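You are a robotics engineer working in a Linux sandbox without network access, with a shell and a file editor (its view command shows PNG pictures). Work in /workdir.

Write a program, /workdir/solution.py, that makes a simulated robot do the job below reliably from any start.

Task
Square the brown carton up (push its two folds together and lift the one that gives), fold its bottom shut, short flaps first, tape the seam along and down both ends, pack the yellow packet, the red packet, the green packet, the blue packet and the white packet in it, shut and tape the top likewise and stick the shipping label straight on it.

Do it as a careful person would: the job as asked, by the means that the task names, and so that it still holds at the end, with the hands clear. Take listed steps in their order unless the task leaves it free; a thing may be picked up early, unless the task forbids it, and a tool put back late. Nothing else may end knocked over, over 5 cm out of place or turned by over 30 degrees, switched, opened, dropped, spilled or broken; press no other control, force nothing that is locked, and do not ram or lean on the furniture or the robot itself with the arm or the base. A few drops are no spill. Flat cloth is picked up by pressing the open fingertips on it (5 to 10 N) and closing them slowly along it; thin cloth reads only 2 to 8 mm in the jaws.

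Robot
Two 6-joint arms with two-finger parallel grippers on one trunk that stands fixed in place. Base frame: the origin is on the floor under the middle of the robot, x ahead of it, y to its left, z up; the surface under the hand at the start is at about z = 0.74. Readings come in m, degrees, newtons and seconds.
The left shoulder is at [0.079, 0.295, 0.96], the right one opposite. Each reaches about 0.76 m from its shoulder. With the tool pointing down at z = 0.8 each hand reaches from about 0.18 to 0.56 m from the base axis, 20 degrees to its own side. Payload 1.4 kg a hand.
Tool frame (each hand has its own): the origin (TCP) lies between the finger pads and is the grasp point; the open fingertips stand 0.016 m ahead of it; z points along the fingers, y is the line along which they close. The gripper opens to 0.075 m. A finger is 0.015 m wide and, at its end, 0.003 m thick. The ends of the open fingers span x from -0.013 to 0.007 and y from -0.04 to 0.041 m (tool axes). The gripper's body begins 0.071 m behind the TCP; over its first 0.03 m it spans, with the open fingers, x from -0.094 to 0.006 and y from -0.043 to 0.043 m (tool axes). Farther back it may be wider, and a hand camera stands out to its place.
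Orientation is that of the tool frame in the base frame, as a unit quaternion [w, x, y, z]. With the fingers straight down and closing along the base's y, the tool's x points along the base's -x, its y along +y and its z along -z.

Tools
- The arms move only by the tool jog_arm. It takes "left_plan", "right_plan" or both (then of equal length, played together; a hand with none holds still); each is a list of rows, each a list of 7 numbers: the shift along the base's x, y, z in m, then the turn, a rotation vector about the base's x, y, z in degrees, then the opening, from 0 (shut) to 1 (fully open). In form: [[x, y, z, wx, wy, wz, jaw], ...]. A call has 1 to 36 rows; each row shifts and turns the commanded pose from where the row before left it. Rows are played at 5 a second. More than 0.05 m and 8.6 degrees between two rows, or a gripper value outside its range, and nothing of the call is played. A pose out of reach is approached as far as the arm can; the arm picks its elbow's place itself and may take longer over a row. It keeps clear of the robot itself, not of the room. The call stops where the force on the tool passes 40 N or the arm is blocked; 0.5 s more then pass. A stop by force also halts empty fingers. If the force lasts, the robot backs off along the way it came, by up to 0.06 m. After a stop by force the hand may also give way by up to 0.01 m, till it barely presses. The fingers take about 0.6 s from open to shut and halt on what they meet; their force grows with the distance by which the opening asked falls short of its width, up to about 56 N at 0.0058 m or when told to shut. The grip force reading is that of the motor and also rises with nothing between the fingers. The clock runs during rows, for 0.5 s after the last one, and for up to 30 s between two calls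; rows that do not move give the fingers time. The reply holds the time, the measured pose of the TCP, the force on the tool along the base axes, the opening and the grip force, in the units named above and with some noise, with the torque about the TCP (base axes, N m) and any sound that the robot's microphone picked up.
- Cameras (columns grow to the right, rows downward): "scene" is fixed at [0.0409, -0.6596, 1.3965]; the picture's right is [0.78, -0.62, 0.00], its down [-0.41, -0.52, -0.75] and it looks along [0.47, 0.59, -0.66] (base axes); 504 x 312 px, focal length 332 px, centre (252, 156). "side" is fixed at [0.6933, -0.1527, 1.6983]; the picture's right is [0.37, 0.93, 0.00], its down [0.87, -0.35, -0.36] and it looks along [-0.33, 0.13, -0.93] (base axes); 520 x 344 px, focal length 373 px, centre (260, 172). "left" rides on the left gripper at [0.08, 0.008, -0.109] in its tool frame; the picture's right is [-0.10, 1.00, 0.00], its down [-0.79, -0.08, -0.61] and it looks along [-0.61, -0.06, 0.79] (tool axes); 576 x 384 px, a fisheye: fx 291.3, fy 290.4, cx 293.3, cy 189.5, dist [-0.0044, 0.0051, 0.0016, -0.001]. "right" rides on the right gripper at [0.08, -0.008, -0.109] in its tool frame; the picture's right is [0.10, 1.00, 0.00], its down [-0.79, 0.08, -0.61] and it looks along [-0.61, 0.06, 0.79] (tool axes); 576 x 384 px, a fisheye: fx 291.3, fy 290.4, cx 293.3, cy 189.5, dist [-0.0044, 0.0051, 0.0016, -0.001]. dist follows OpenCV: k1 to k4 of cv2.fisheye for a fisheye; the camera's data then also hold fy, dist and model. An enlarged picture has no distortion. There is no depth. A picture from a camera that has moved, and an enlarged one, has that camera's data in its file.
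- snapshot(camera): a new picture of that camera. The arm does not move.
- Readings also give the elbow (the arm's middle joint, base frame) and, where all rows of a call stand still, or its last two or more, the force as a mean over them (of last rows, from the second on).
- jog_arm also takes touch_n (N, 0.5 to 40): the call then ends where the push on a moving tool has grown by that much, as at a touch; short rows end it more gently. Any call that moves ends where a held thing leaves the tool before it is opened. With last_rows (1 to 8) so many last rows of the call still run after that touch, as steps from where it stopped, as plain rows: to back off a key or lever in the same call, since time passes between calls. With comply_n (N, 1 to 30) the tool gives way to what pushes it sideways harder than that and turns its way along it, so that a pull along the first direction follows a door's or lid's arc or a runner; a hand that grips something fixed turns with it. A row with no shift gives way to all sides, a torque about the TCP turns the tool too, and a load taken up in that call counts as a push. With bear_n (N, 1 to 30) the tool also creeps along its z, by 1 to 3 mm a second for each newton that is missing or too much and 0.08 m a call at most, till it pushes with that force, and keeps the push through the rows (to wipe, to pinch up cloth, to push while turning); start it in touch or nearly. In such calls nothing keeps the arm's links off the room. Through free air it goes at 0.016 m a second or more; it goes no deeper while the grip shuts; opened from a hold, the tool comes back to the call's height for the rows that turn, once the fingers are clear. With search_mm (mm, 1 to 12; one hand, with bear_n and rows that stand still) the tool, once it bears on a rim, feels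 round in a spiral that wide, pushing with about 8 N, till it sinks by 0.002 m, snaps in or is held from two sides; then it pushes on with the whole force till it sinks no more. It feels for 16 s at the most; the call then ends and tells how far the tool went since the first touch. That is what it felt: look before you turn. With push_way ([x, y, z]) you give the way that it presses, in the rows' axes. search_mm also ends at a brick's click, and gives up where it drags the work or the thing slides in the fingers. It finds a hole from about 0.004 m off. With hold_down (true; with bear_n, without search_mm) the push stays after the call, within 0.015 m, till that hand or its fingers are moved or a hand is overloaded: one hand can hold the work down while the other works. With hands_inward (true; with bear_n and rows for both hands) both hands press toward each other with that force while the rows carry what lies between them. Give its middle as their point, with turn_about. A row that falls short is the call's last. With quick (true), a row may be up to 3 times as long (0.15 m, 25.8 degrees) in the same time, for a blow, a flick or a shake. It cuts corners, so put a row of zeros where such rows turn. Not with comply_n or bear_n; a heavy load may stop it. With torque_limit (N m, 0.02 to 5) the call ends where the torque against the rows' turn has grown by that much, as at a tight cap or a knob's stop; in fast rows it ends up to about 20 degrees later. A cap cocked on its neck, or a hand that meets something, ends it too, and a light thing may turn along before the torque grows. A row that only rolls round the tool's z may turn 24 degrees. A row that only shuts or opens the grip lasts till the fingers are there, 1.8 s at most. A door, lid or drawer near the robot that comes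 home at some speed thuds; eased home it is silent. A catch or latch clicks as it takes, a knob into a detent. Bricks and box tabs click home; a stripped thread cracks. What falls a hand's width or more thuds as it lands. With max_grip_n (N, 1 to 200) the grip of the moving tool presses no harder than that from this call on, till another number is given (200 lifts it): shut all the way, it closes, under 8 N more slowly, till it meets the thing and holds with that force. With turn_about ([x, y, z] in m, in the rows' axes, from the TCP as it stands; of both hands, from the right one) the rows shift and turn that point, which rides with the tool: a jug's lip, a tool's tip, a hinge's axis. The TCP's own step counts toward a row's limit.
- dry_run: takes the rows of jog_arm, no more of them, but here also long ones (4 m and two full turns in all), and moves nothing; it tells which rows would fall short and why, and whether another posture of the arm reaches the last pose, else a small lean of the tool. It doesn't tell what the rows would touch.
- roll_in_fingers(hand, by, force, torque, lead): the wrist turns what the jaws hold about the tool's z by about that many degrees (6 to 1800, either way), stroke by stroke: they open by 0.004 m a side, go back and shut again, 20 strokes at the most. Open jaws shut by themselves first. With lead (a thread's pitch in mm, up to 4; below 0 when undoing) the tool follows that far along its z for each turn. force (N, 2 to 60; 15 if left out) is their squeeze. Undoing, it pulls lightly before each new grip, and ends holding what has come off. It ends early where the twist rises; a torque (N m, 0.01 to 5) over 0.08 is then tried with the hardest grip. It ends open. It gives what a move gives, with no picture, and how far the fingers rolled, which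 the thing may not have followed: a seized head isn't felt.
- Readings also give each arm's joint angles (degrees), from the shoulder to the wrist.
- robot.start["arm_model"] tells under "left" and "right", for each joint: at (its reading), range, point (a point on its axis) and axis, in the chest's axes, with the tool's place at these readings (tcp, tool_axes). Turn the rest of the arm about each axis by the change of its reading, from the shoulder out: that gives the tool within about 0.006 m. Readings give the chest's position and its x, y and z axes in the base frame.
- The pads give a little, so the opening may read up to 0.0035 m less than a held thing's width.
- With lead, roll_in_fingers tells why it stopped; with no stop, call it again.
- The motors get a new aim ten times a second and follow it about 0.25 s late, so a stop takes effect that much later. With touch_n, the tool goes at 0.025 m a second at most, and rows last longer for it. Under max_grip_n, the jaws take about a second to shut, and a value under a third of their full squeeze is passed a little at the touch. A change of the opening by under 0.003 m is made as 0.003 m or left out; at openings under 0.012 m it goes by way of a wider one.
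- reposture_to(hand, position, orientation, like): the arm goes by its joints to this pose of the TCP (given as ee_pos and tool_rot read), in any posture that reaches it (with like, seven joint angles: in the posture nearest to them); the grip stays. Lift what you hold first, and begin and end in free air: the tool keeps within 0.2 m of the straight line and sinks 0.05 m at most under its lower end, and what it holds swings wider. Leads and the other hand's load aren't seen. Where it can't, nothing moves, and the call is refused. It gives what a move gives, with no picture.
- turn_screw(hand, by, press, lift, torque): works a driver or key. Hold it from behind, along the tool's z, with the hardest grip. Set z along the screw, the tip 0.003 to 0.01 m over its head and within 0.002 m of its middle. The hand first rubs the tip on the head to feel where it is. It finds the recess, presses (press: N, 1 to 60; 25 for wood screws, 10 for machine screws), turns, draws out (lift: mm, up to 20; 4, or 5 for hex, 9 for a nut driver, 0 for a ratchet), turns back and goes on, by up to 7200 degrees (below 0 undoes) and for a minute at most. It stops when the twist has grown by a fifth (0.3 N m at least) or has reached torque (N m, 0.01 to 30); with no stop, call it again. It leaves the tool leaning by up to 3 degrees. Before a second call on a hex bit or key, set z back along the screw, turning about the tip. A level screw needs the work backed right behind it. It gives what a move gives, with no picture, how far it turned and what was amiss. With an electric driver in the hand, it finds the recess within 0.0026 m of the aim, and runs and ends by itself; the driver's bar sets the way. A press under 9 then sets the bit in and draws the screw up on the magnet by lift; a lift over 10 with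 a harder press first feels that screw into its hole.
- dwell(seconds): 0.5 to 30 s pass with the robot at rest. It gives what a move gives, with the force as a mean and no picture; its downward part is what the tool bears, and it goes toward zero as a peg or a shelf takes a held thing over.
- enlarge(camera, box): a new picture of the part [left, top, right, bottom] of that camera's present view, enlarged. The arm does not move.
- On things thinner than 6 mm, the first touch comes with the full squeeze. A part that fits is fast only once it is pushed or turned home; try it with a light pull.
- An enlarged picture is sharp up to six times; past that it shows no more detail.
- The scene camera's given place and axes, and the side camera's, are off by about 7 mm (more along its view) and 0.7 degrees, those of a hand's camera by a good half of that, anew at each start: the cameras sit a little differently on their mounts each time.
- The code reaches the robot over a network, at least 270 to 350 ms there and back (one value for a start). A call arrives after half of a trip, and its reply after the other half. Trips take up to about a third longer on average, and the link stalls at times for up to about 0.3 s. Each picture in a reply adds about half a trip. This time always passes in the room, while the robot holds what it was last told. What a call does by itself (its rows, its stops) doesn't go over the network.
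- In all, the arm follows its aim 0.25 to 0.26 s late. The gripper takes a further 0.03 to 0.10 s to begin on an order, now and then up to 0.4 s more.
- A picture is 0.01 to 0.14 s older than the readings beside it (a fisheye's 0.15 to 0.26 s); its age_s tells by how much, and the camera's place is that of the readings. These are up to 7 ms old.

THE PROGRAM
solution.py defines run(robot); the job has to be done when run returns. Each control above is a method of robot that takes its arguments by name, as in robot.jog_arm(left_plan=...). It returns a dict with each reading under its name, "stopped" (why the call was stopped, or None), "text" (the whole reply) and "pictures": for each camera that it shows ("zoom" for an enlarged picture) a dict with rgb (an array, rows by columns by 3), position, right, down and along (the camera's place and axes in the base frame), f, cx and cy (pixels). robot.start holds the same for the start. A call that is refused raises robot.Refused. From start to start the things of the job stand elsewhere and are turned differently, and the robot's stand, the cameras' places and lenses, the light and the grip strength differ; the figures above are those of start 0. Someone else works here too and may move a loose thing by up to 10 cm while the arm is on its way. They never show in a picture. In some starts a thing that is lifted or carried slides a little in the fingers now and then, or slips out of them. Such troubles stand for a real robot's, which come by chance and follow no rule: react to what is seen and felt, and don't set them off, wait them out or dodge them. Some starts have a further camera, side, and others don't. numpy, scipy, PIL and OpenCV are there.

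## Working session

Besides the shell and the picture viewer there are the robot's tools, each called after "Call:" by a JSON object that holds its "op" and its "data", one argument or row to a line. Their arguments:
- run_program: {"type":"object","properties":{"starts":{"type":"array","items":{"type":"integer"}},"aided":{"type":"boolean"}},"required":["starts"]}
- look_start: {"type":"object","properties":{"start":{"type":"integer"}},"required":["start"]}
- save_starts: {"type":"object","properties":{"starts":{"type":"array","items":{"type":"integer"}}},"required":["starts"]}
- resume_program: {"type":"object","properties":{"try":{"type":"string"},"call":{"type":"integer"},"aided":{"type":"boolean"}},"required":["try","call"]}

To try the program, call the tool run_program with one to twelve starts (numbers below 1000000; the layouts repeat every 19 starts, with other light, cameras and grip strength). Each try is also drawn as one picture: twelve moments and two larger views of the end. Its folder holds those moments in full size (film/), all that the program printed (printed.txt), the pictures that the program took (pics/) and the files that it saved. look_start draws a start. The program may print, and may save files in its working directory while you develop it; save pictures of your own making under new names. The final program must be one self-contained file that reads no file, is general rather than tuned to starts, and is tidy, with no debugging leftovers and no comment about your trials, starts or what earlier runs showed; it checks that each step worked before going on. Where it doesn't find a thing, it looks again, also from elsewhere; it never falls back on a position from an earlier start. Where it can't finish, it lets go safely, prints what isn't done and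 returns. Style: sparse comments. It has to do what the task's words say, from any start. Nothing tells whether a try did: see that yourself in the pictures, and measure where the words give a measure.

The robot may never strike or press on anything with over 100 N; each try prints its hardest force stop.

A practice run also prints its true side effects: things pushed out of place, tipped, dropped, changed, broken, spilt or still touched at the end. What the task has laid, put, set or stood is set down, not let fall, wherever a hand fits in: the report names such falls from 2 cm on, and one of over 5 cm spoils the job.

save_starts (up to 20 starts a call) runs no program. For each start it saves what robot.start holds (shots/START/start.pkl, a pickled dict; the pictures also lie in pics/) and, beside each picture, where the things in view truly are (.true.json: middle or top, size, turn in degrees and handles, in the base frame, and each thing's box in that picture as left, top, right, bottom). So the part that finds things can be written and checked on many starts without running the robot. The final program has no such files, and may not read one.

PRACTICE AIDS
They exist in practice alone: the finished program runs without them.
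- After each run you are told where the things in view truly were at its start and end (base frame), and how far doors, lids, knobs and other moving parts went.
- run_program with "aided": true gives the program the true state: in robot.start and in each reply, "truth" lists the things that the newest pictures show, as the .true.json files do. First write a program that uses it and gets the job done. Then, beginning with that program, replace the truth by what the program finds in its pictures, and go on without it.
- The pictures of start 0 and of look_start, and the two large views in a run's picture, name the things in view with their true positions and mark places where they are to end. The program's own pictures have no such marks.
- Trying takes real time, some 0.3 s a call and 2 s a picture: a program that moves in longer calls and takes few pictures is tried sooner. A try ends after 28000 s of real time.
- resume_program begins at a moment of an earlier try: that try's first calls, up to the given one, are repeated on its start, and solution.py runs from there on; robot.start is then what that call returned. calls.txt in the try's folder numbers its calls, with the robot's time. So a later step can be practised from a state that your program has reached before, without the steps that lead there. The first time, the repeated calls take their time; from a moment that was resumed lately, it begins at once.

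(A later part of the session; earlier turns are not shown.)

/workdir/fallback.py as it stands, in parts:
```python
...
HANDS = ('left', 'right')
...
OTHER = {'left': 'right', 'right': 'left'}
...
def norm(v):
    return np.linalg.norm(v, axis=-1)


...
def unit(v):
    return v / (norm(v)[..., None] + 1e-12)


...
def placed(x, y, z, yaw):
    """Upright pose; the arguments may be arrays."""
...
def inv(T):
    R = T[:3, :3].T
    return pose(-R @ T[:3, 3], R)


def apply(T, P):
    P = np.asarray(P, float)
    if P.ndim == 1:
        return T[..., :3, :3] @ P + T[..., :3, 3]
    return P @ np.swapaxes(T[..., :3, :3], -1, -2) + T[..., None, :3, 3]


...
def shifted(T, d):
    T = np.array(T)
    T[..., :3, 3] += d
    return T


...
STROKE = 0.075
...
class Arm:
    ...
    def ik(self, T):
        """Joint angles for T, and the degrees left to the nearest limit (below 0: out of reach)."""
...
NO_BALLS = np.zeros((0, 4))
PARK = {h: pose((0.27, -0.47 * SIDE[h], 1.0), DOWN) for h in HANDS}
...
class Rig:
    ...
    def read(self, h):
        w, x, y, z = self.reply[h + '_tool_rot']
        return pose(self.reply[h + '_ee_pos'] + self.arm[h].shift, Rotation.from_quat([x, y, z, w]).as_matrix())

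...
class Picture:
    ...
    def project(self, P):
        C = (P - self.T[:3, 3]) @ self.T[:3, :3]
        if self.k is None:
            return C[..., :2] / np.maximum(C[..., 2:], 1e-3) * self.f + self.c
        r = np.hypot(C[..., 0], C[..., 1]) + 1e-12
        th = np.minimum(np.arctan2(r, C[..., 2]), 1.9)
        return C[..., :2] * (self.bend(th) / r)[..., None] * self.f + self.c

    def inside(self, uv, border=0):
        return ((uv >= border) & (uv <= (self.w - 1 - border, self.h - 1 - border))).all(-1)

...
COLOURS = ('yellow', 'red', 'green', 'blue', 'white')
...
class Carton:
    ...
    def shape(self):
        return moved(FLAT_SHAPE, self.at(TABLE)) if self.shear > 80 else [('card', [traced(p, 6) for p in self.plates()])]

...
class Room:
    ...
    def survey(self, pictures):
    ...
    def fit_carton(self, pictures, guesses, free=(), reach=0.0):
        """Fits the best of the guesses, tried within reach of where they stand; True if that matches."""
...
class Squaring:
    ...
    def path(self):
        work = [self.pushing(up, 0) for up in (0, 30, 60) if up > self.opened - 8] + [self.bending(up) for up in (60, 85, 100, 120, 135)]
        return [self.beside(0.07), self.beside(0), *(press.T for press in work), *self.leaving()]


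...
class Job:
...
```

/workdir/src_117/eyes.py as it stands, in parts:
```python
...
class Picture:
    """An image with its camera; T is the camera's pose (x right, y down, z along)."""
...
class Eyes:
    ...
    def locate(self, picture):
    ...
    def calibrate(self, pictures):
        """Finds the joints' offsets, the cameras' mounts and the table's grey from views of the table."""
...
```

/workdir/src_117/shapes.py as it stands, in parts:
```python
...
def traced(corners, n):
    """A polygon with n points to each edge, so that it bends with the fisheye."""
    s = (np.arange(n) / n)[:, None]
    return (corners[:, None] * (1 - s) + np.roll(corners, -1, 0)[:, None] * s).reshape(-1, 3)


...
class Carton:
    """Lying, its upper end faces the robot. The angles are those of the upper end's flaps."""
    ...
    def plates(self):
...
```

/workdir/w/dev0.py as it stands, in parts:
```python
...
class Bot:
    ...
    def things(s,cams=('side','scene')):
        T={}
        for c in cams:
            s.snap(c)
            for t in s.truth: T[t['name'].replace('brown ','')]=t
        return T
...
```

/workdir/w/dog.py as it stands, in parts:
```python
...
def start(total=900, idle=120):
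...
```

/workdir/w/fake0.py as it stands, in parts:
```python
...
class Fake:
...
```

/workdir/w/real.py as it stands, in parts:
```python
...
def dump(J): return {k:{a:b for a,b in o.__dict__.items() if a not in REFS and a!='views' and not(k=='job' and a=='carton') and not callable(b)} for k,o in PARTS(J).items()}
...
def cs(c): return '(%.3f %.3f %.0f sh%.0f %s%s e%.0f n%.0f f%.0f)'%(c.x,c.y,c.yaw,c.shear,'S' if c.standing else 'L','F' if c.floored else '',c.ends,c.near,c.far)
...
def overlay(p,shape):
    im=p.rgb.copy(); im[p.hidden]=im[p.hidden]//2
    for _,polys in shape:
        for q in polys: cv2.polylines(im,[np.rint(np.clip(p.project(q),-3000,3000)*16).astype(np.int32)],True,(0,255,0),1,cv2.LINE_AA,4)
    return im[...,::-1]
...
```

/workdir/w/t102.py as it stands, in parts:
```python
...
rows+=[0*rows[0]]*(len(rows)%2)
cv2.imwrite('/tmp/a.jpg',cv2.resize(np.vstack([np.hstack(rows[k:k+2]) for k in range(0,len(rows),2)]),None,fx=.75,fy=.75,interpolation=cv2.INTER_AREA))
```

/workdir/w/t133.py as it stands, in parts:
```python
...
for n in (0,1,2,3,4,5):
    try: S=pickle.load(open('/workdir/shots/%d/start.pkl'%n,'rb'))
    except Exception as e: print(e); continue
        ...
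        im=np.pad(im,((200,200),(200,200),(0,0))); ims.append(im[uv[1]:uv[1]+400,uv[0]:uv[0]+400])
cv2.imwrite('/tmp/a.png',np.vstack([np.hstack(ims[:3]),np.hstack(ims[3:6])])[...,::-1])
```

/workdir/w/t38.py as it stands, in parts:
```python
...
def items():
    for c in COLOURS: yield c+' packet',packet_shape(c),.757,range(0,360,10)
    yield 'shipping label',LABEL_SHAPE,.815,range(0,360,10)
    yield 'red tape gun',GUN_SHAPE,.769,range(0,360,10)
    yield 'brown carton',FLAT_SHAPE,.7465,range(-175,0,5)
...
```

View /workdir/runs/117_start205/film.png

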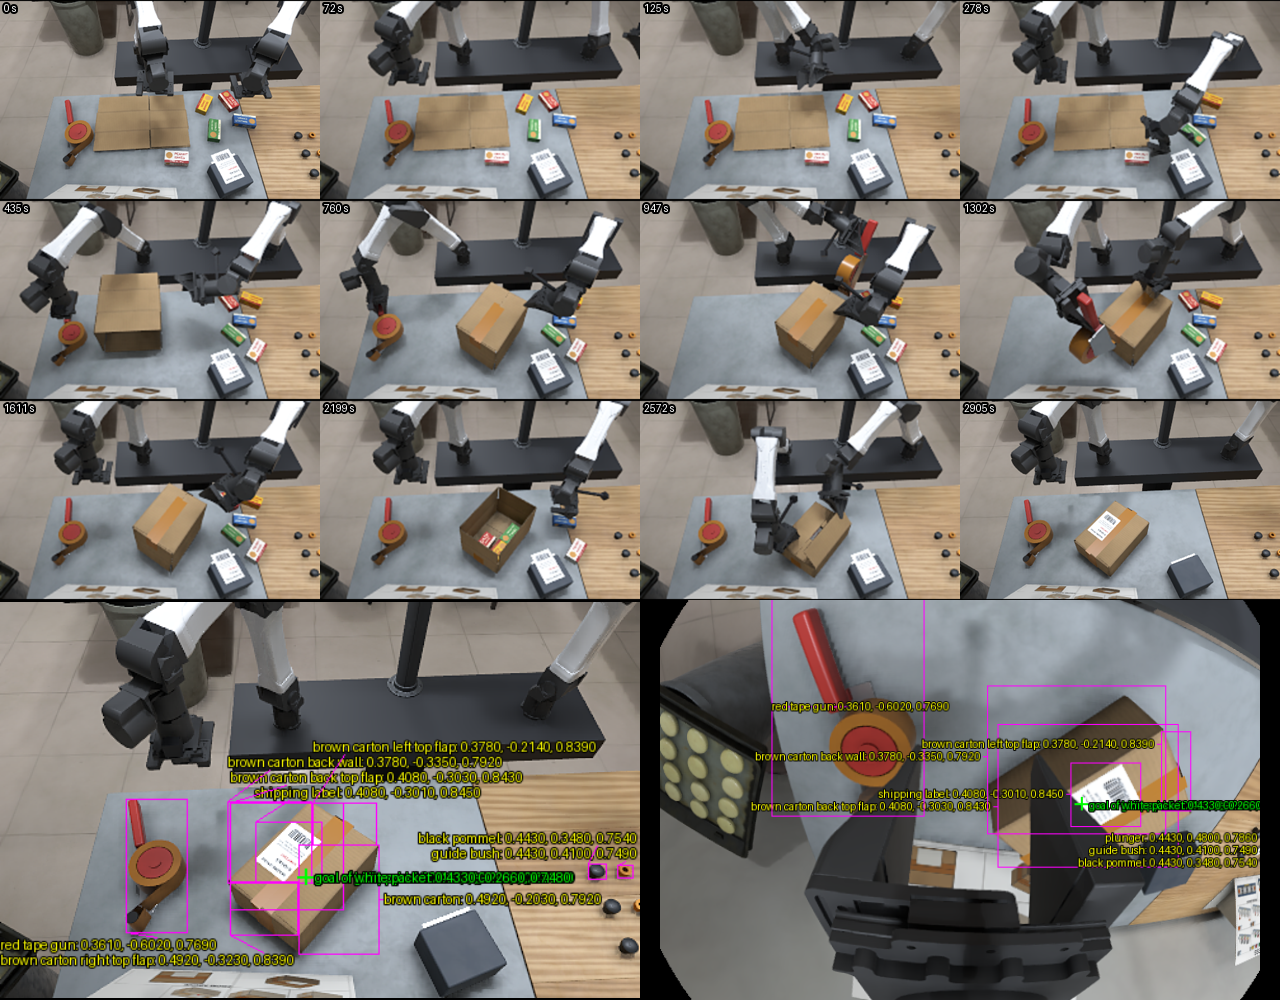

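```bash
cd /workdir/w; cat > chk.py <<'E'
import sys,glob,json,cv2,numpy as np,os
sys.path.insert(0,'/workdir/src')
from job import *
END={200:(.461,-.179,-40),201:(.455,-.177,-41),202:(.462,-.181,-41),203:(.453,-.184,-41),204:(.471,-.2,-44),205:(.433,-.266,-43),206:(.457,-.186,-41),207:(.48,-.182,-35),208:(.465,-.18,-44),209:(.46,-.193,-42),210:(.459,-.192,-42),211:(.458,-.166,-41)}
def pics(d):
    out=[]
    for f in glob.glob(d+'/pics/*.json'):
        b=os.path.basename(f)[:-5]
        if '.' in b: continue
        n,cam=b.split('_',1); out.append((int(n),cam,f[:-5]))
    return sorted(out)
def load(cam,f):
    j=json.load(open(f+'.json')); j['rgb']=cv2.imread(f+'.png')[...,::-1]; return Picture(cam,j)
if __name__=='__main__':
    d='/workdir/runs/117_start200'; P=pics(d); print(len(P),P[-12:]); print(open(P[-1][2]+'.json').read()[:600]); print(cv2.imread(sorted(glob.glob(d+'/film/*'))[-1]).shape)
E
python3 chk.py | cut -c1-1200; tail -3 ../runs/117_start200/calls.txt; sed -n 14,25p ../src/eyes.py
```

```text
330 [(1052, 'left', '/workdir/runs/117_start200/pics/1052_left'), (1054, 'left', '/workdir/runs/117_start200/pics/1054_left'), (1057, 'left', '/workdir/runs/117_start200/pics/1057_left'), (1059, 'left', '/workdir/runs/117_start200/pics/1059_left'), (1061, 'left', '/workdir/runs/117_start200/pics/1061_left'), (1063, 'left', '/workdir/runs/117_start200/pics/1063_left'), (1083, 'left', '/workdir/runs/117_start200/pics/1083_left'), (1085, 'left', '/workdir/runs/117_start200/pics/1085_left'), (1087, 'left', '/workdir/runs/117_start200/pics/1087_left'), (1089, 'left', '/workdir/runs/117_start200/pics/1089_left'), (1092, 'right', '/workdir/runs/117_start200/pics/1092_right'), (1112, 'right', '/workdir/runs/117_start200/pics/1112_right')]
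{"position": [0.4116, -0.6103, 0.9211], "right": [-0.7138, 0.6998, -0.0274], "down": [0.2281, 0.2693, 0.9356], "along": [0.6622, 0.6616, -0.3518], "f": 291.3, "cx": 293.3, "cy": 189.5, "fy": 290.4, "dist": [-0.0044, 0.0051, 0.0016, -0.001], "model": "fisheye", "age_s": 0.202}
(400, 640, 3)
1055 1844.3 s jog_arm
1056 1845.9 s jog_arm
1057 1848.0 s jog_arm
class Picture:
    """An image with its camera; T is the camera's pose (x right, y down, z along)."""

    def __init__(self, name, data):
        self.name, self.rgb = name, np.ascontiguousarray(data['rgb'])
        self.h, self.w = self.rgb.shape[:2]
        U, _, V = np.linalg.svd(np.column_stack([data['right'], data['down'], data['along']]))
        self.T = pose(data['position'], U @ V)
        self.f = vec(data['f'], data.get('fy', data['f']))
        self.c = vec(data['cx'], data['cy']) - 0.5
        self.k = np.array(data['dist']) if data.get('model') == 'fisheye' else None
        self.hidden = self.grey = self.state = self.colours = None
```

```bash
cd /workdir/w; cat > chk2.py <<'E'
from chk import *
def rect(p,o,u,v,W,H):
    s,t=np.meshgrid(np.linspace(-1,1,W),np.linspace(-1,1,H)); uv=p.project(o+s[...,None]*u+t[...,None]*v).astype(np.float32)
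    im=cv2.remap(p.rgb,uv[...,0],uv[...,1],cv2.INTER_CUBIC).astype(np.float32); m=np.median(im[H//3:2*H//3,W//3:2*W//3].max(-1))
    return np.clip(im*min(170/max(m,1),3),0,255).astype(np.uint8)
rows=[]
for S,(x,y,yaw) in END.items():
    d='/workdir/runs/117_start%d'%S; P=pics(d); last=P[-1][0]; C=placed(x,y,.792,yaw); ax,ay=C[:3,0],C[:3,1]
    L=[(n,load(c,f)) for n,c,f in P if n>last-130 and c in HANDS]
    # only pictures after the top was taped: from the last right-hand picture that holds the gun on
    held=[n for n,p in L if p.name=='right' and abs(apply(inv(C),p.T[:3,3])[1])<.25 and p.T[2,2]>-.45 and p.T[2,3]>.9 and n<last-45]
    L=[(n,p) for n,p in L if n>max(held,default=last-95)]
    row=[]
    for nrm,o,u,v in((-ax,C[:3,3]-.124*ax,-.115*ay,-.075*Z),(ax,C[:3,3]+.124*ax,.115*ay,-.075*Z),(Z,C[:3,3]+.05*Z,.16*ax,-.11*ay)):
        def w(p):
            e=p.T[:3,3]-o; return (unit(e)@nrm)/norm(e)**.5*p.inside(p.project(np.array([o+v,o-v,o]))).mean()**3
        cand=L[-6:] if nrm is Z else L
        n,p=max(cand,key=lambda t:w(t[1])); im=rect(p,o,u,v,200,135); cv2.putText(im,'%d #%d'%(S,n),(2,12),0,.4,(255,255,0),1); row.append(im)
    rows.append(np.hstack(row))
cv2.imwrite('/tmp/a.png',np.hstack([np.vstack(rows[:6]),np.vstack(rows[6:])])[...,::-1])
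F=[cv2.resize(cv2.imread(sorted(glob.glob('/workdir/runs/117_start%d/film/*'%S))[-1]),(480,300),interpolation=cv2.INTER_AREA) for S in END]
cv2.imwrite('/tmp/b.jpg',np.vstack([np.hstack(F[k:k+3]) for k in range(0,12,3)]),[1,92])
E
python3 chk2.py
```

```text
(no output)
```

View /tmp/a.png

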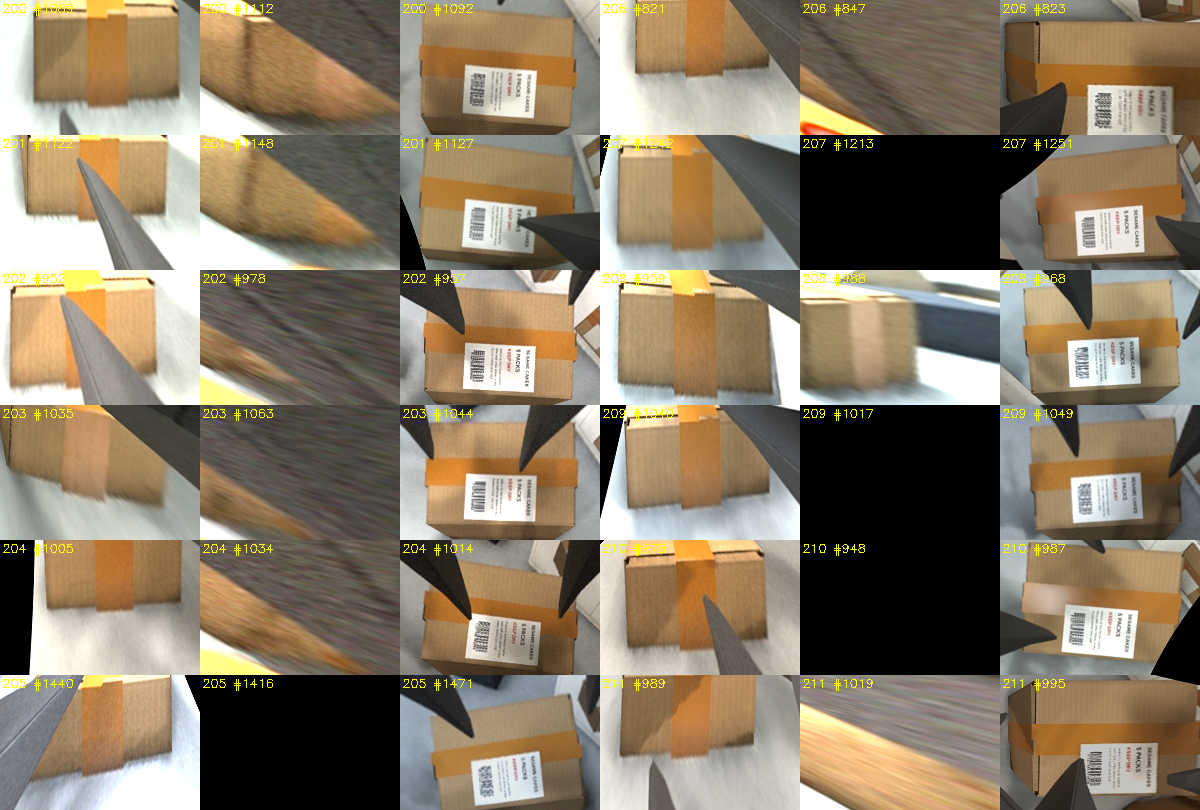

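View /tmp/b.jpg

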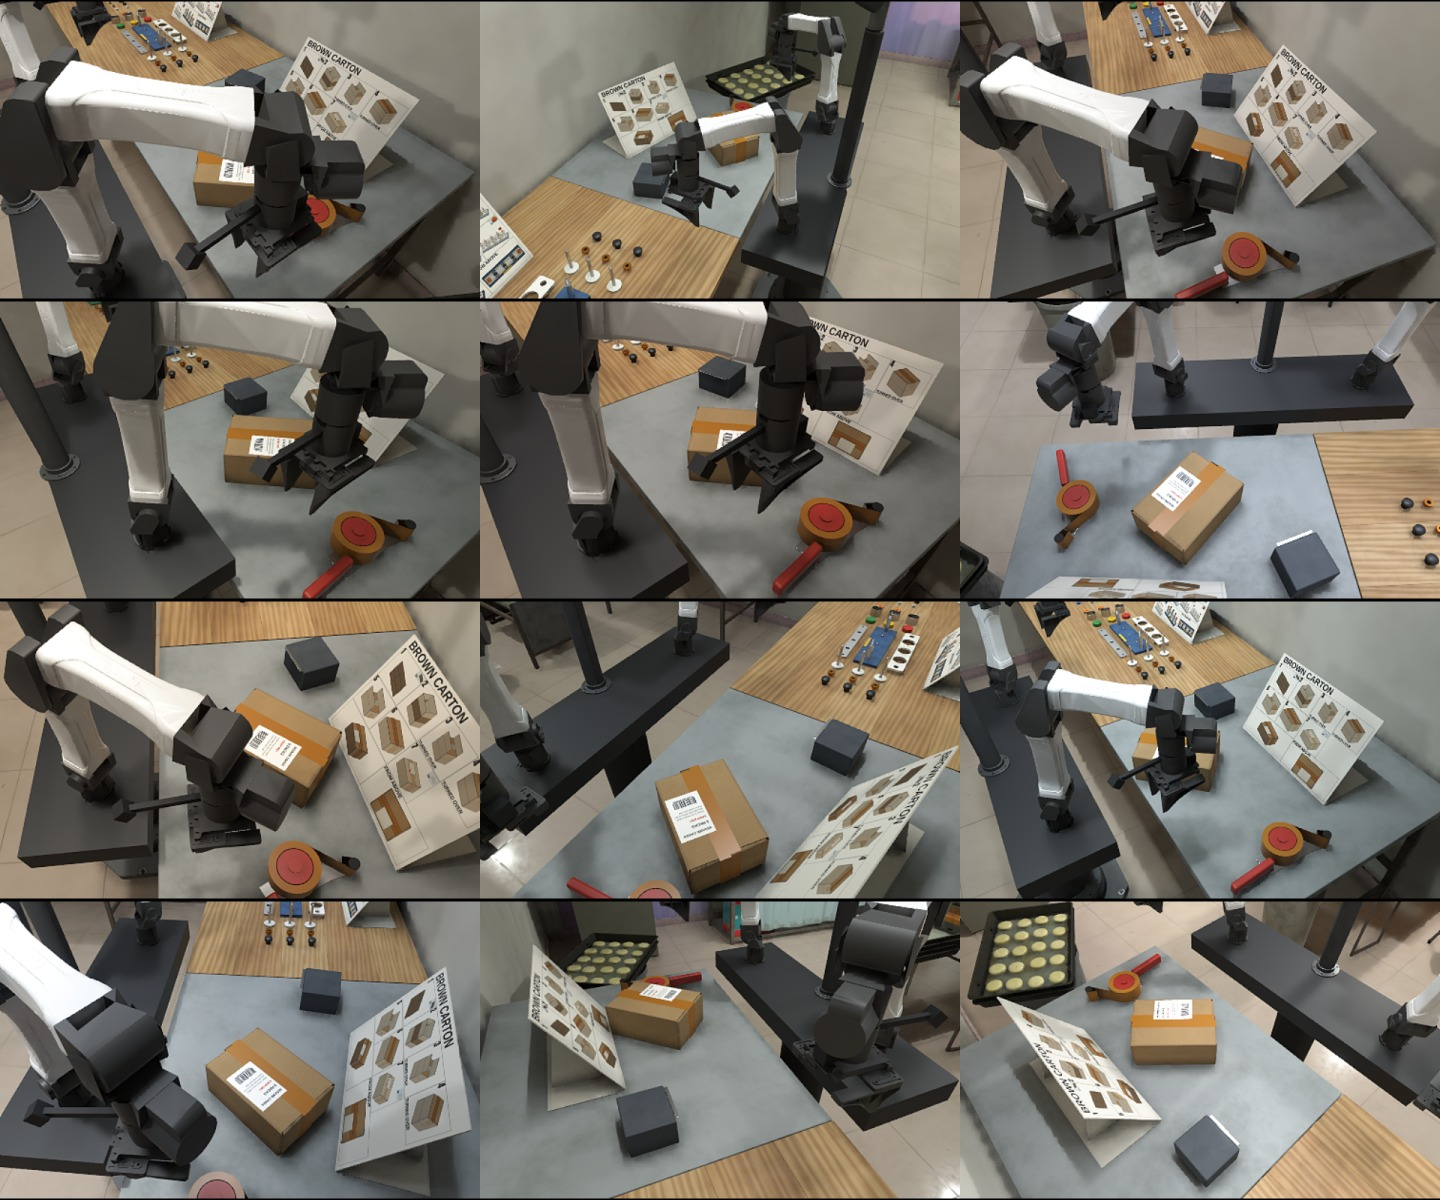

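```bash
cd /workdir/w; grep -n -i -E 'repost' ../runs/117_start207/calls.txt; grep -v -E 'jog_arm$|dwell$|snapshot$' ../runs/117_start207/calls.txt | head; ls ../runs/117_start207/film; cat > chk3.py <<'E'
from chk import *
from sight import Colours
out=[]
for S,(x,y,yaw) in END.items():
    d='/workdir/runs/117_start%d'%S; P=pics(d); best=None
    for n,c,f in P:
        if c!='right' or n<P[-1][0]*.55: continue
        j=json.load(open(f+'.json')); p=np.array(j['position'])
        if p[2]>1.06 and norm(p[:2]-(.40,-.13))<.075 and j['along'][2]<-.6: best=(best or [])+[(n,f)]
    print(S,[n for n,_ in best]); out.append(best)
import pickle; pickle.dump(out,open('/tmp/c3.pkl','wb'))
E
python3 chk3.py
```

```text
793:793 1427.3 s reposture_to
799:799 1442.6 s reposture_to
793 1427.3 s reposture_to
799 1442.6 s reposture_to
00_0s.png
01_49s.png
02_97s.png
03_204s.png
04_333s.png
05_514s.png
06_711s.png
07_881s.png
08_1094s.png
09_1499s.png
10_1850s.png
11_2243s.png
200 [747, 814, 885]
201 [790, 852, 915]
202 [648, 697, 761]
203 [737, 805, 856]
204 [648, 771, 815]
205 [1129, 1197, 1301, 1356]
206 [587, 632, 684]
207 [772, 817]
208 [677, 708, 748, 798, 866]
209 [774, 824, 886]
210 [609, 722, 791]
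211 [697, 771, 826]
```

```bash
cd /workdir/w; cat > chk4.py <<'E'
from chk import *
def sheet(S,a,b,name,cols=5,cams=HANDS):
    d='/workdir/runs/117_start%d'%S; ims=[]; last=None
    for n,c,f in pics(d):
        if a<=n<=b and c in cams:
            p=np.array(json.load(open(f+'.json'))['position'])
            if last is not None and norm(p-last)<.004: continue
            last=p; im=cv2.resize(cv2.imread(f+'.png'),(288,192),interpolation=cv2.INTER_AREA); cv2.putText(im,'%d %s'%(n,c),(20,14),0,.5,(0,255,255),1); ims.append(im)
    while len(ims)%cols: ims.append(0*ims[0])
    cv2.imwrite(name,np.vstack([np.hstack(ims[k:k+cols]) for k in range(0,len(ims),cols)]),[1,90])
if __name__=='__main__': sheet(*map(int,sys.argv[1:4]),'/tmp/a.jpg')
E
python3 chk4.py 207 770 905; sed -n 775,800p ../runs/117_start207/calls.txt | tr '\n' ';'
```

```text
775 1384.0 s jog_arm;776 1387.1 s jog_arm;777 1393.9 s jog_arm;778 1395.3 s dwell;779 1395.6 s snapshot;780 1397.3 s jog_arm;781 1398.7 s dwell;782 1399.0 s snapshot;783 1400.7 s jog_arm;784 1402.1 s jog_arm;785 1403.4 s jog_arm;786 1407.5 s jog_arm;787 1408.8 s dwell;788 1409.2 s snapshot;789 1410.8 s jog_arm;790 1417.6 s jog_arm;791 1420.2 s jog_arm;792 1426.1 s jog_arm;793 1427.3 s reposture_to;794 1429.6 s jog_arm;795 1431.4 s jog_arm;796 1432.9 s jog_arm;797 1438.1 s jog_arm;798 1441.5 s jog_arm;799 1442.6 s reposture_to;800 1444.0 s dwell;
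```

View /tmp/a.jpg

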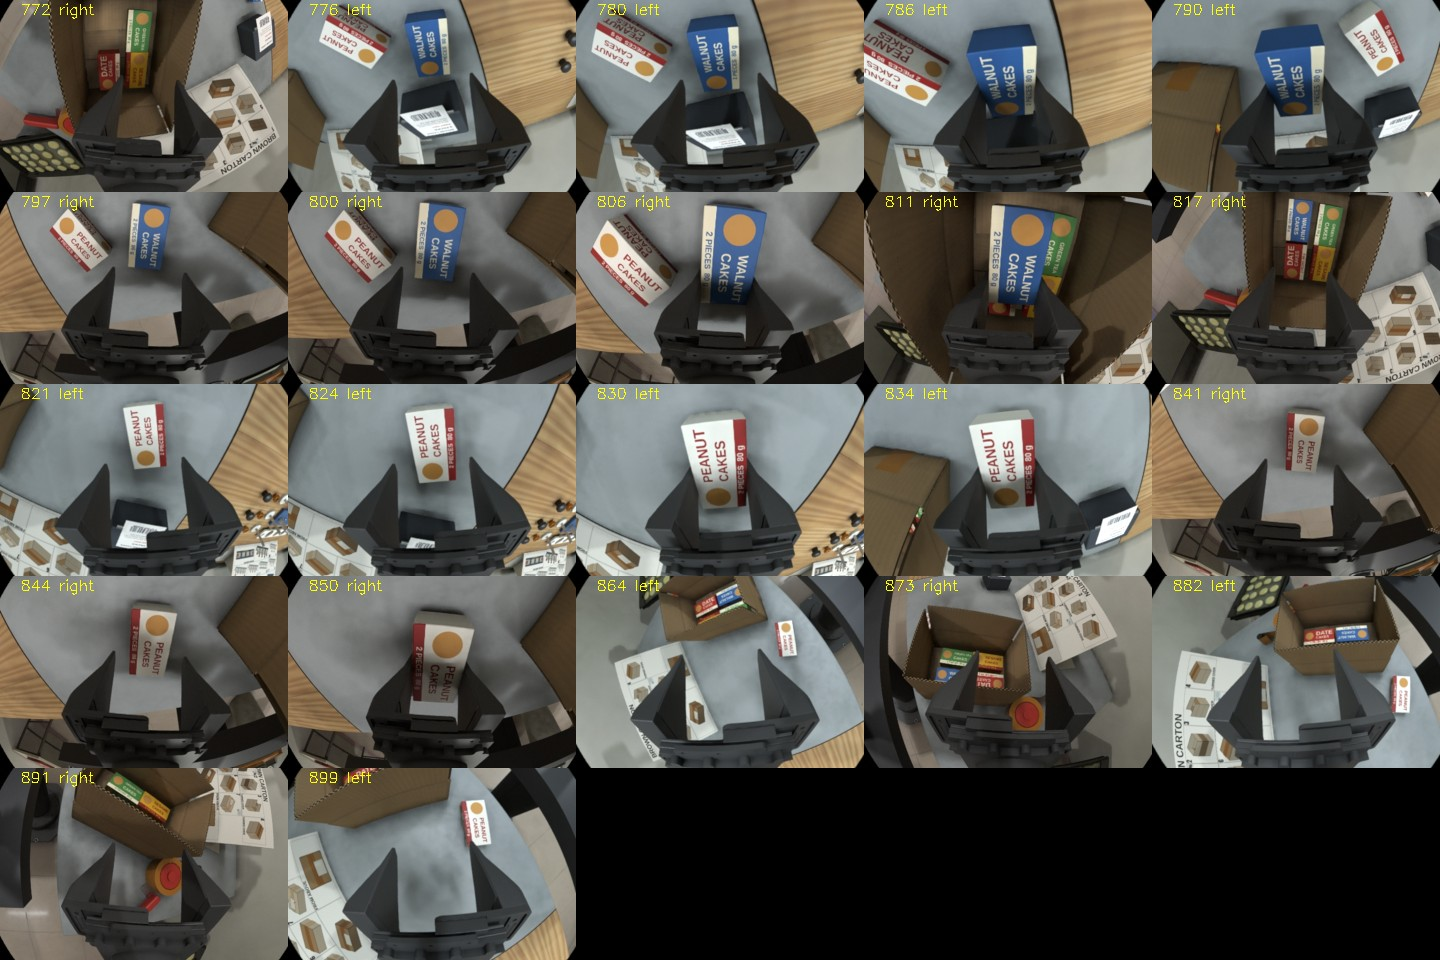

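```bash
cd /workdir/w; cat > chk5.py <<'E'
from chk import *
d='/workdir/runs/117_start207'; P={n:(c,f) for n,c,f in pics(d)}
c=Carton(.44,-.175,-41,standing=True,floored=True); ims=[]
for n in (817,841,850,864,873,882):
    p=load(*P[n]); im=np.clip(p.rgb*1.4,0,255).astype(np.uint8)
    for q in c.plates(): cv2.polylines(im,[np.rint(np.clip(p.project(traced(q,6)),-3000,3000)*16).astype(np.int32)],True,(0,255,0),1,cv2.LINE_AA,4)
    cv2.putText(im,str(n),(30,20),0,.6,(255,255,0),2); ims.append(cv2.resize(im,(480,320),interpolation=cv2.INTER_AREA))
cv2.imwrite('/tmp/a.jpg',np.vstack([np.hstack(ims[:3]),np.hstack(ims[3:])])[...,::-1])
E
python3 chk5.py; sed -n 56,115p ../src/shapes.py
```

```text
class Carton:
    """Lying, its upper end faces the robot. The angles are those of the upper end's flaps."""
    x: float
    y: float
    yaw: float
    shear: float = 0
    standing: bool = False
    floored: bool = False
    near: float = 0
    far: float = 0
    ends: float = 0

    @property
    def deep(self):
        return SHUT if self.floored else HALF_HIGH + FLAP

    def at(self, z):
        return placed(self.x, self.y, z, self.yaw)

    def rim(self):
        return self.at(TABLE + self.deep + SHUT)

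    def covers(self, point):
        return (np.abs(apply(inv(self.at(0)), point)[:2]) < (HALF_LONG, HALF_SHORT)).all()

    def frame(self):
        if self.standing:
            return self.at(TABLE + self.deep)
        return self.at(TABLE + 0.004 + (HALF_SHORT - 0.004) * cos(self.shear)) @ pose(R=rot(X, 90))

    def plates(self):
        less = 0.0046 * abs(sin(self.shear))
        end, side = (HALF_LONG - less) * X, (HALF_SHORT - less) * vec(sin(self.shear), cos(self.shear), 0)
        corners = [-end - side, end - side, end + side, side - end]
        plates = []
        for k, upper in enumerate((self.near, self.ends, self.far, self.ends)):
            a, b = corners[k], corners[(k + 1) % 4]
            along = unit(b - a)
            inward = vec(-along[1], along[0], 0)
            plates.append(np.array([a, b, b, a]) + np.outer((1, 1, -1, -1), Z * HALF_HIGH))
            for up, bent in ((1, upper), (-1, 90 * self.floored)):
                foot = np.array([a + along * 0.004, b - along * 0.004]) + Z * up * HALF_HIGH
                plates.append(np.vstack([foot, foot[::-1] + FLAP * (Z * up * cos(bent) + inward * sin(bent))]))
        return apply(self.frame(), np.vstack(plates)).reshape(-1, 4, 3)

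    def shape(self):
        return moved(FLAT_SHAPE, self.at(TABLE)) if self.shear > 80 else [('card', [traced(p, 6) for p in self.plates()])]

    def boxes(self):
        return [Box(pose(p.mean(0), tool(p[3] - p[0], p[1] - p[0])), (norm(p[1] - p[0]), 0.004, norm(p[3] - p[0])))
                for p in self.plates()]


FLAT_SHAPE = [('card', prism(rectangle(-0.2025, 0.2025, -0.134, 0.134, 0.012), 0.012, 8))]
GUN_SHAPE = [('handle', [circle(ROLL + Z * 0.027, 0.037)] + block((0.13, 0.02, 0.034), vec(-0.089, -0.017, 0))),
             ('roll', prism(circle(ROLL + Z * 0.024, 0.053), 0.048, 1))]
HUB_SHAPE = [('handle', [circle(ROLL + Z * 0.027, 0.037, 40)])]
LABEL_SHAPE = [('paper', [traced(rectangle(-0.038, 0.038, -0.057, 0.057, 0), 4)]),
               ('feeder', [traced(rectangle(-0.056, 0.056, -0.022, 0.079, 0), 4)])]
LEAFLET_SLOPE = pose(R=rot(Y, -60))
```

View /tmp/a.jpg

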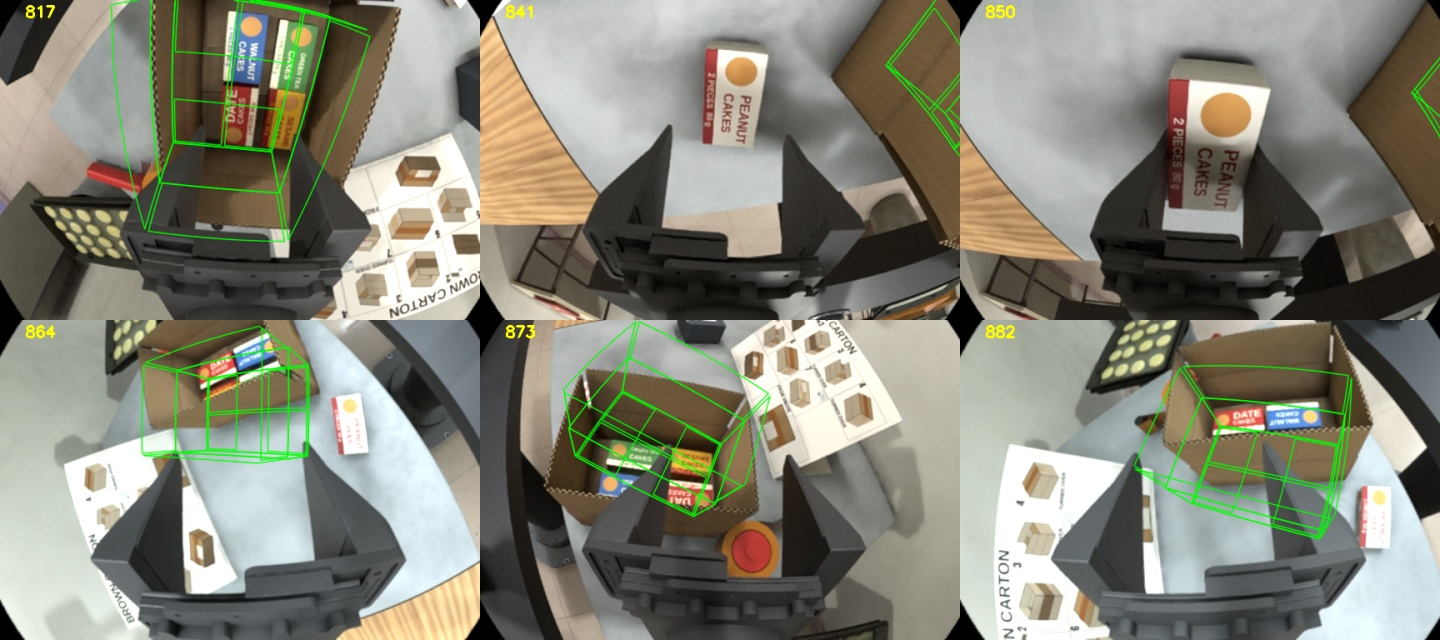

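Call:
{"op": "save_starts", "data": {
  "starts": [205,207]
}}

```text
shots/205: start.pkl, pics/000_scene.true.json, pics/000_right.true.json, pics/000_left.true.json, pics/000_side.true.json
shots/207: start.pkl, pics/000_scene.true.json, pics/000_right.true.json, pics/000_left.true.json, pics/000_side.true.json
```

```bash
cd /workdir/w; sed -n 107,205p ../src/eyes.py; python3 - <<'E'
from chk import *
for S in (207,205):
    last=None; o=[]
    for n,c,f in pics('/workdir/runs/117_start%d'%S):
        if c not in HANDS: continue
        p=np.array(json.load(open(f+'.json'))['position'])
        if last is not None and norm(p-last)<.004: o.pop()
        last=p; o.append('%d%s'%(n,c[0]))
    print(S,' '.join(o[:135 if S==207 else 110]))
E
```

```text
            B = arm.balls(arm.true(q), np.vstack([hand_balls(opening), load])) + (0, 0, 0, 0.003 if own else 0.008)
            hand = B[15 + 2 * n:]
            groups += [B[k:k + 2] for k in range(14)] + [B[15:15 + n], B[15 + n:15 + 2 * n], hand[:10], hand[9:11]]
            groups += [hand[k:k + 1] for k in range(15, len(hand))] + ([] if own else [hand[10:15]])
        picture.hide(groups)
        picture.grey = self.grey[picture.name]

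    def calibrate(self, pictures):
        """Finds the joints' offsets, the cameras' mounts and the table's grey from views of the table."""
        x = self.adjust(pictures, np.zeros(30), tracks(pictures, TABLE + 0.022, 0.1, 0.003, 0.045))
        self.adjust(pictures, x, [t for top, doubt in KNOWN_TOPS for t in tracks(pictures, TABLE + top, doubt, 0.00125, 0.01)])
        require(all(self.agreeing[[p.name == h for p in pictures]].sum() > 150 for h in HANDS), 'the views do not agree')
        table = np.pad(grid(np.arange(0.3, 0.6, 0.01), np.arange(-0.55, 0.15, 0.01)), ((0, 0), (0, 1))) + Z * TABLE
        for h in HANDS:
            seen = np.vstack([p.sample(cv2.blur(p.rgb, (5, 5)), p.project(table))[p.shows(table)] for p in pictures if p.name == h]) + 4.0
            seen = seen[np.abs(np.log(seen.mean(1) / np.median(seen))) < 0.45]
            warmth = seen[:, 0] / seen[:, 2]
            self.grey[h] = np.median(seen[np.abs(warmth / np.percentile(warmth, 20) - 1) < 0.06], 0)
        for p in pictures:
            self.locate(p)

    def adjust(self, pictures, x, found):
        """Bundle adjustment over the offsets and the mounts (x, in units of their spread)."""
        arms = self.rig.arm
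        view, point, bearing = map(np.array, zip(*[(k, n, b) for n, (_, _, seen) in enumerate(found) for k, b in seen]))
        start, doubt = np.array([t[0] for t in found]), np.array([t[1] for t in found])
        joints = [arms[p.name].true(p.state[p.name][0]) - arms[p.name].offset for p in pictures]

        def model(x):
            return {h: (v[:6], arms[h].cancelling(v[:6]) + v[6:9] + BASE_BIAS, self.drawn[h] @ pose(v[9:12], rotv(v[12:])))
                    for h, v in zip(HANDS, x.reshape(2, -1) * SPREADS)}

        def cameras(x):
            M = model(x)
            return np.array([shifted(arms[p.name].fk(q + M[p.name][0]), M[p.name][1] - arms[p.name].shift) @ M[p.name][2]
                             for p, q in zip(pictures, joints)])

        points = start.copy()
        for turn in range(18):
            T = cameras(x)
            if turn % 6 == 0:
                moved = [cameras(x + 0.01 * e) for e in np.eye(len(x))]
                slope = np.stack([np.c_[(M - T)[:, :3, 3], logr(M[:, :3, :3] @ T[:, :3, :3].transpose(0, 2, 1))]
                                  for M in moved], -1) / 0.01
            d = points[point] - T[view, :3, 3]
            u, ray = unit(d), np.einsum('nij,nj->ni', T[view, :3, :3], bearing)
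            miss, slack = (u - ray) * 300, max(1, 20 * 0.7 ** turn)
            weight = 0.7 / np.sqrt(1 + (norm(miss) / slack) ** 2)[:, None]
            Jp = (np.eye(3) - u[:, :, None] * u[:, None]) * (300 * weight / norm(d)[:, None])[..., None]
            Jr = np.cross(ray[:, None], -np.eye(3)) * 300 * weight[..., None]
            Jx, e = np.concatenate([-Jp, Jr], 2) @ slope[view], miss * weight
            held = 10 + Z * (1 / (doubt ** 2 + ((points - start)[:, 2] / slack) ** 2))[:, None]
            V, W, g = held[:, None] * np.eye(3), np.zeros((len(points), 3, len(x))), (points - start) * held
            np.add.at(V, point, Jp.transpose(0, 2, 1) @ Jp)
            np.add.at(W, point, Jp.transpose(0, 2, 1) @ Jx)
            np.add.at(g, point, np.einsum('nij,ni->nj', Jp, e))
            V, J = np.linalg.inv(V), Jx.reshape(-1, len(x))
            VW = V @ W
            H = J.T @ J - W.reshape(-1, len(x)).T @ VW.reshape(-1, len(x)) + 9 * np.eye(len(x))
            dx = -np.linalg.solve(H, J.T @ e.ravel() - np.einsum('nik,ni->k', VW, g) + 9 * x)
            x = x + dx
            points -= np.einsum('nij,nj->ni', V, g) + VW @ dx
        for h, (offset, shift, self.mount[h]) in model(x).items():
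            self.rig.correct(h, offset, shift)
        for p in pictures:
            self.locate(p)
        self.agreeing = np.bincount(view, norm(miss) < 2, len(pictures))
        return x


def tracks(pictures, z, doubt, res, reach):
    """Patches at height z that show in several pictures, as (place, doubt of its height, [(picture, bearing)])."""
    corner, shape = vec(0.1, -0.72, z), (4 * int(0.18 / res), 4 * int(0.28 / res))
    half, search = 11, round(reach / res)
    flats, usable = zip(*[p.from_above(p.rgb, corner, shape, res) for p in pictures])
    flats = [cv2.GaussianBlur(f, (0, 0), 0.8) for f in flats]
    usable = np.array([cv2.erode(m, np.ones((2 * half + 1,) * 2), borderValue=0) for m in usable])
    cells = corner + np.pad(grid(np.arange(0, shape[0], 4), np.arange(0, shape[1], 4)) * res, ((0, 0), (0, 1)))
    sharp = np.array([cv2.resize(np.float32((p.T[2, 3] - z) / norm(cells - p.T[:3, 3]) ** 2).reshape(shape[0] // 4, -1),
                                 shape[::-1]) for p in pictures]) * usable
    best, found = sharp.argmax(0), []
    for k, flat in enumerate(flats):
        strength = cv2.cornerMinEigenVal(flat[..., 2], 9) * ((best == k) & (sharp[k] > 1.5))
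        peaks = np.argwhere((strength == cv2.dilate(strength, np.ones((11, 11)))) & (strength > 4e-5))
        for r, c in peaks[np.argsort(-strength[tuple(peaks.T)])][:60]:
            patch, place, seen = flat[r - half:r + half + 1, c - half:c + half + 1], corner + vec(r, c, 0) * res, []
            if min(r, c, shape[0] - 1 - r, shape[1] - 1 - c) < half + search:
                continue
            for j in np.flatnonzero(sharp[:, r, c] > 0.9):
                n = half + search
                fit = cv2.matchTemplate(flats[j][r - n:r + n + 1, c - n:c + n + 1], patch, cv2.TM_CCOEFF_NORMED)
                a, b = np.unravel_index(fit.argmax(), fit.shape)
                if fit[a, b] > 0.8 and 0 < min(a, b) and max(a, b) < 2 * search and usable[j, r + a - search, c + b - search]:
                    fine = [(v[0] - v[2]) / (2 * (v[0] + v[2]) - 4 * v[1] - 1e-9) for v in (fit[a - 1:a + 2, b], fit[a, b - 1:b + 2])]
                    at = place + vec(a - search + fine[0], b - search + fine[1], 0) * res
                    seen.append((j, unit((at - pictures[j].T[:3, 3]) @ pictures[j].T[:3, :3])))
            if len(seen) >= max(3, 0.45 * np.sum(sharp[:, r, c] > 0.9)):
                found.append((place, doubt, seen))
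    return found
207 0l 0r 12l 23l 27l 38l 49l 59l 70l 81l 85l 90r 101r 105r 116r 119r 123r 126r 130r 133r 145l 155l 159l 169l 179l 189l 198l 208l 212l 216r 219r 223r 233r 242r 245r 249r 252r 255r 259r 279l 289l 298l 308l 312l 316r 326l 336l 348l 353l 359l 362r 377l 380r 394l 397r 414l 424r 438l 441r 465l 484r 494r 497r 503r 516r 530r 554l 557r 572l 575r 588l 597r 614l 617r 621r 624r 631r 636r 641r 651l 660l 673l 683l 690r 693r 699r 705r 710r 720l 729l 741l 745l 753r 756r 762r 767r 772r 776l 780l 786l 790l 797r 800r 806r 811r 817r 821l 824l 830l 834l 841r 844r 850r 870l 879r 888l 895r 905l 915l 919r 922r 928r 933r 938r 947l 950r 958l 961r 976l 979r 1003l 1021r 1024r 1027r 1033r
205 0l 0r 5l 16l 20l 31l 42l 52l 63l 74l 80l 90r 94r 98r 109r 112r 116r 119r 123r 133r 137r 153l 156l 163l 174l 181l 184l 191l 202l 215l 225l 238l 248l 255l 258r 278l 281r 292l 296r 306l 309r 328l 331r 339l 342r 360l 373r 383r 386r 392r 405r 420r 439l 442r 452l 455r 461l 468r 473r 476r 482r 494r 509r 528l 531r 538l 544r 547r 550r 556r 569r 583r 606l 615r 619l 622r 631l 634r 639l 642r 652l 655r 661l 667r 670r 673r 679r 692r 706r 731l 734r 746l 753r 756r 759r 765r 777r 792r 814l 823r 826l 838l 841r 847l 853r 856r 859r 865r 878r 892r
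```

```bash
cd /workdir/w; cat > rec.py <<'E'
from t110 import *
import chk
class Rec:
    def __init__(s,S,tour,run=117):
        F=Fake(0); F.start=pickle.load(open('/workdir/shots/%d/start.pkl'%S,'rb')); s.J=Job(F); s.R=s.J.room; s.rig=s.J.rig
        s.P={n:(c,f) for n,c,f in chk.pics('/workdir/runs/%d_start%d'%(run,S))}
        P=[s.pic(n) for n in tour]
        try: s.R.eyes.calibrate(P)
        finally: print('agree',s.R.eyes.agreeing.astype(int),{h:(s.rig.arm[h].offset.round(1),(1000*s.rig.arm[h].shift).round(),(1000*(s.R.eyes.mount[h]-s.R.eyes.drawn[h])[:3,3]).round()) for h in HANDS})
        s.R.hunt=lambda n:None; s.R.survey(P)
    def pic(s,n,jaw=STROKE):
        p=chk.load(*s.P[n]); h=p.name; o=OTHER[h]; E=s.R.eyes; A=s.rig.arm
        p.state={h:(A[h].ik(shifted(p.T@inv(E.drawn[h]),A[h].shift))[0],jaw,NO_BALLS),o:(A[o].ik(PARK[o])[0],STROKE,NO_BALLS)}; E.locate(p); return p
if __name__=='__main__':
    try: Rec(207,[12,23,27,38,49,59,70,81,90,101,105,116,119,123,126,130])
    except Trouble as e: print(e)
    r=Rec(207,[145,155,159,169,179,189,198,208,216,219,223,233,242,245,249,252]); R=r.R
    for c in COLOURS: r.rig.things.pop(c,None)
    g=Carton(.44,-.175,-41,standing=True,floored=True)
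    for ns in((614,617),(870,879,888,895),(947,950)):
        print(ns,R.fit_carton([r.pic(n) for n in ns],[g],(),.06),real.cs(R.carton))
        if ns[0]==614: c0=R.carton
    ims=[]
    for n in(641,710,772,817,834,841):
        im=cv2.resize(real.overlay(r.pic(n),c0.shape()),(480,320),interpolation=cv2.INTER_AREA); im=np.clip(im*1.4,0,255).astype(np.uint8); cv2.putText(im,str(n),(30,20),0,.6,(0,255,255),2); ims.append(im)
    cv2.imwrite('/tmp/a.jpg',np.vstack([np.hstack(ims[:3]),np.hstack(ims[3:])])); pickle.dump(c0,open('/tmp/c0.pkl','wb'))
E
python3 rec.py; grep -n -A4 'LOOKING_POSTURES =' ../src/eyes.py
```

```text
agree [47 46 22 69 45 35 23 48  2 10  2  1  5 18 20  8] {'left': (array([ 0. ,  0.2, -0. , -0.9,  1.5,  1.5]), array([-2., -2.,  3.]), array([-3.,  2., -0.])), 'right': (array([0. , 0. , 0.1, 4. , 0.8, 2. ]), array([18.,  6., -2.]), array([ 2., -0., -1.]))}
the views do not agree
agree [37 61 14 50 48 42 24 52 10 10  3  4 52 21 57  6] {'left': (array([ 0.1,  0.2, -0.1, -0.8,  1.6,  1.5]), array([-2., -0.,  3.]), array([-3.,  2.,  2.])), 'right': (array([-0.1,  0.2,  0.2,  4.8,  0.5,  2.4]), array([22.,  5., -2.]), array([ 4., -1., -7.]))}
(614, 617) True (0.437 -0.145 -42 sh0 SF e0 n0 f0)
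(870, 879, 888, 895) True (0.398 -0.220 -23 sh0 SF e0 n0 f0)
(947, 950) True (0.395 -0.215 -23 sh0 SF e0 n0 f0)
5:LOOKING_POSTURES = np.array([
6-    [-21, -33, 160, 18, 48, 64], [-17, 35, 89, 73, 41, 109], [40, 54, 42, 63, 86, 72], [66, -21, 159, 12, 152, -72],
7-    [68, 0, 145, -15, 139, -103], [56, 27, 93, 73, 121, -103], [24, 30, 66, 78, 69, -104],
8-    [-18, -28, 110, 69, 74, -91], [-25, 5, 85, 72, 90, 0]], float)
9-SPREADS = vec(0.6, 0.4, 0.4, 3, 2, 3, 0.0012, 0.002, 0.0007, 0.004, 0.004, 0.005, 0.007, 0.007, 0.007)
```

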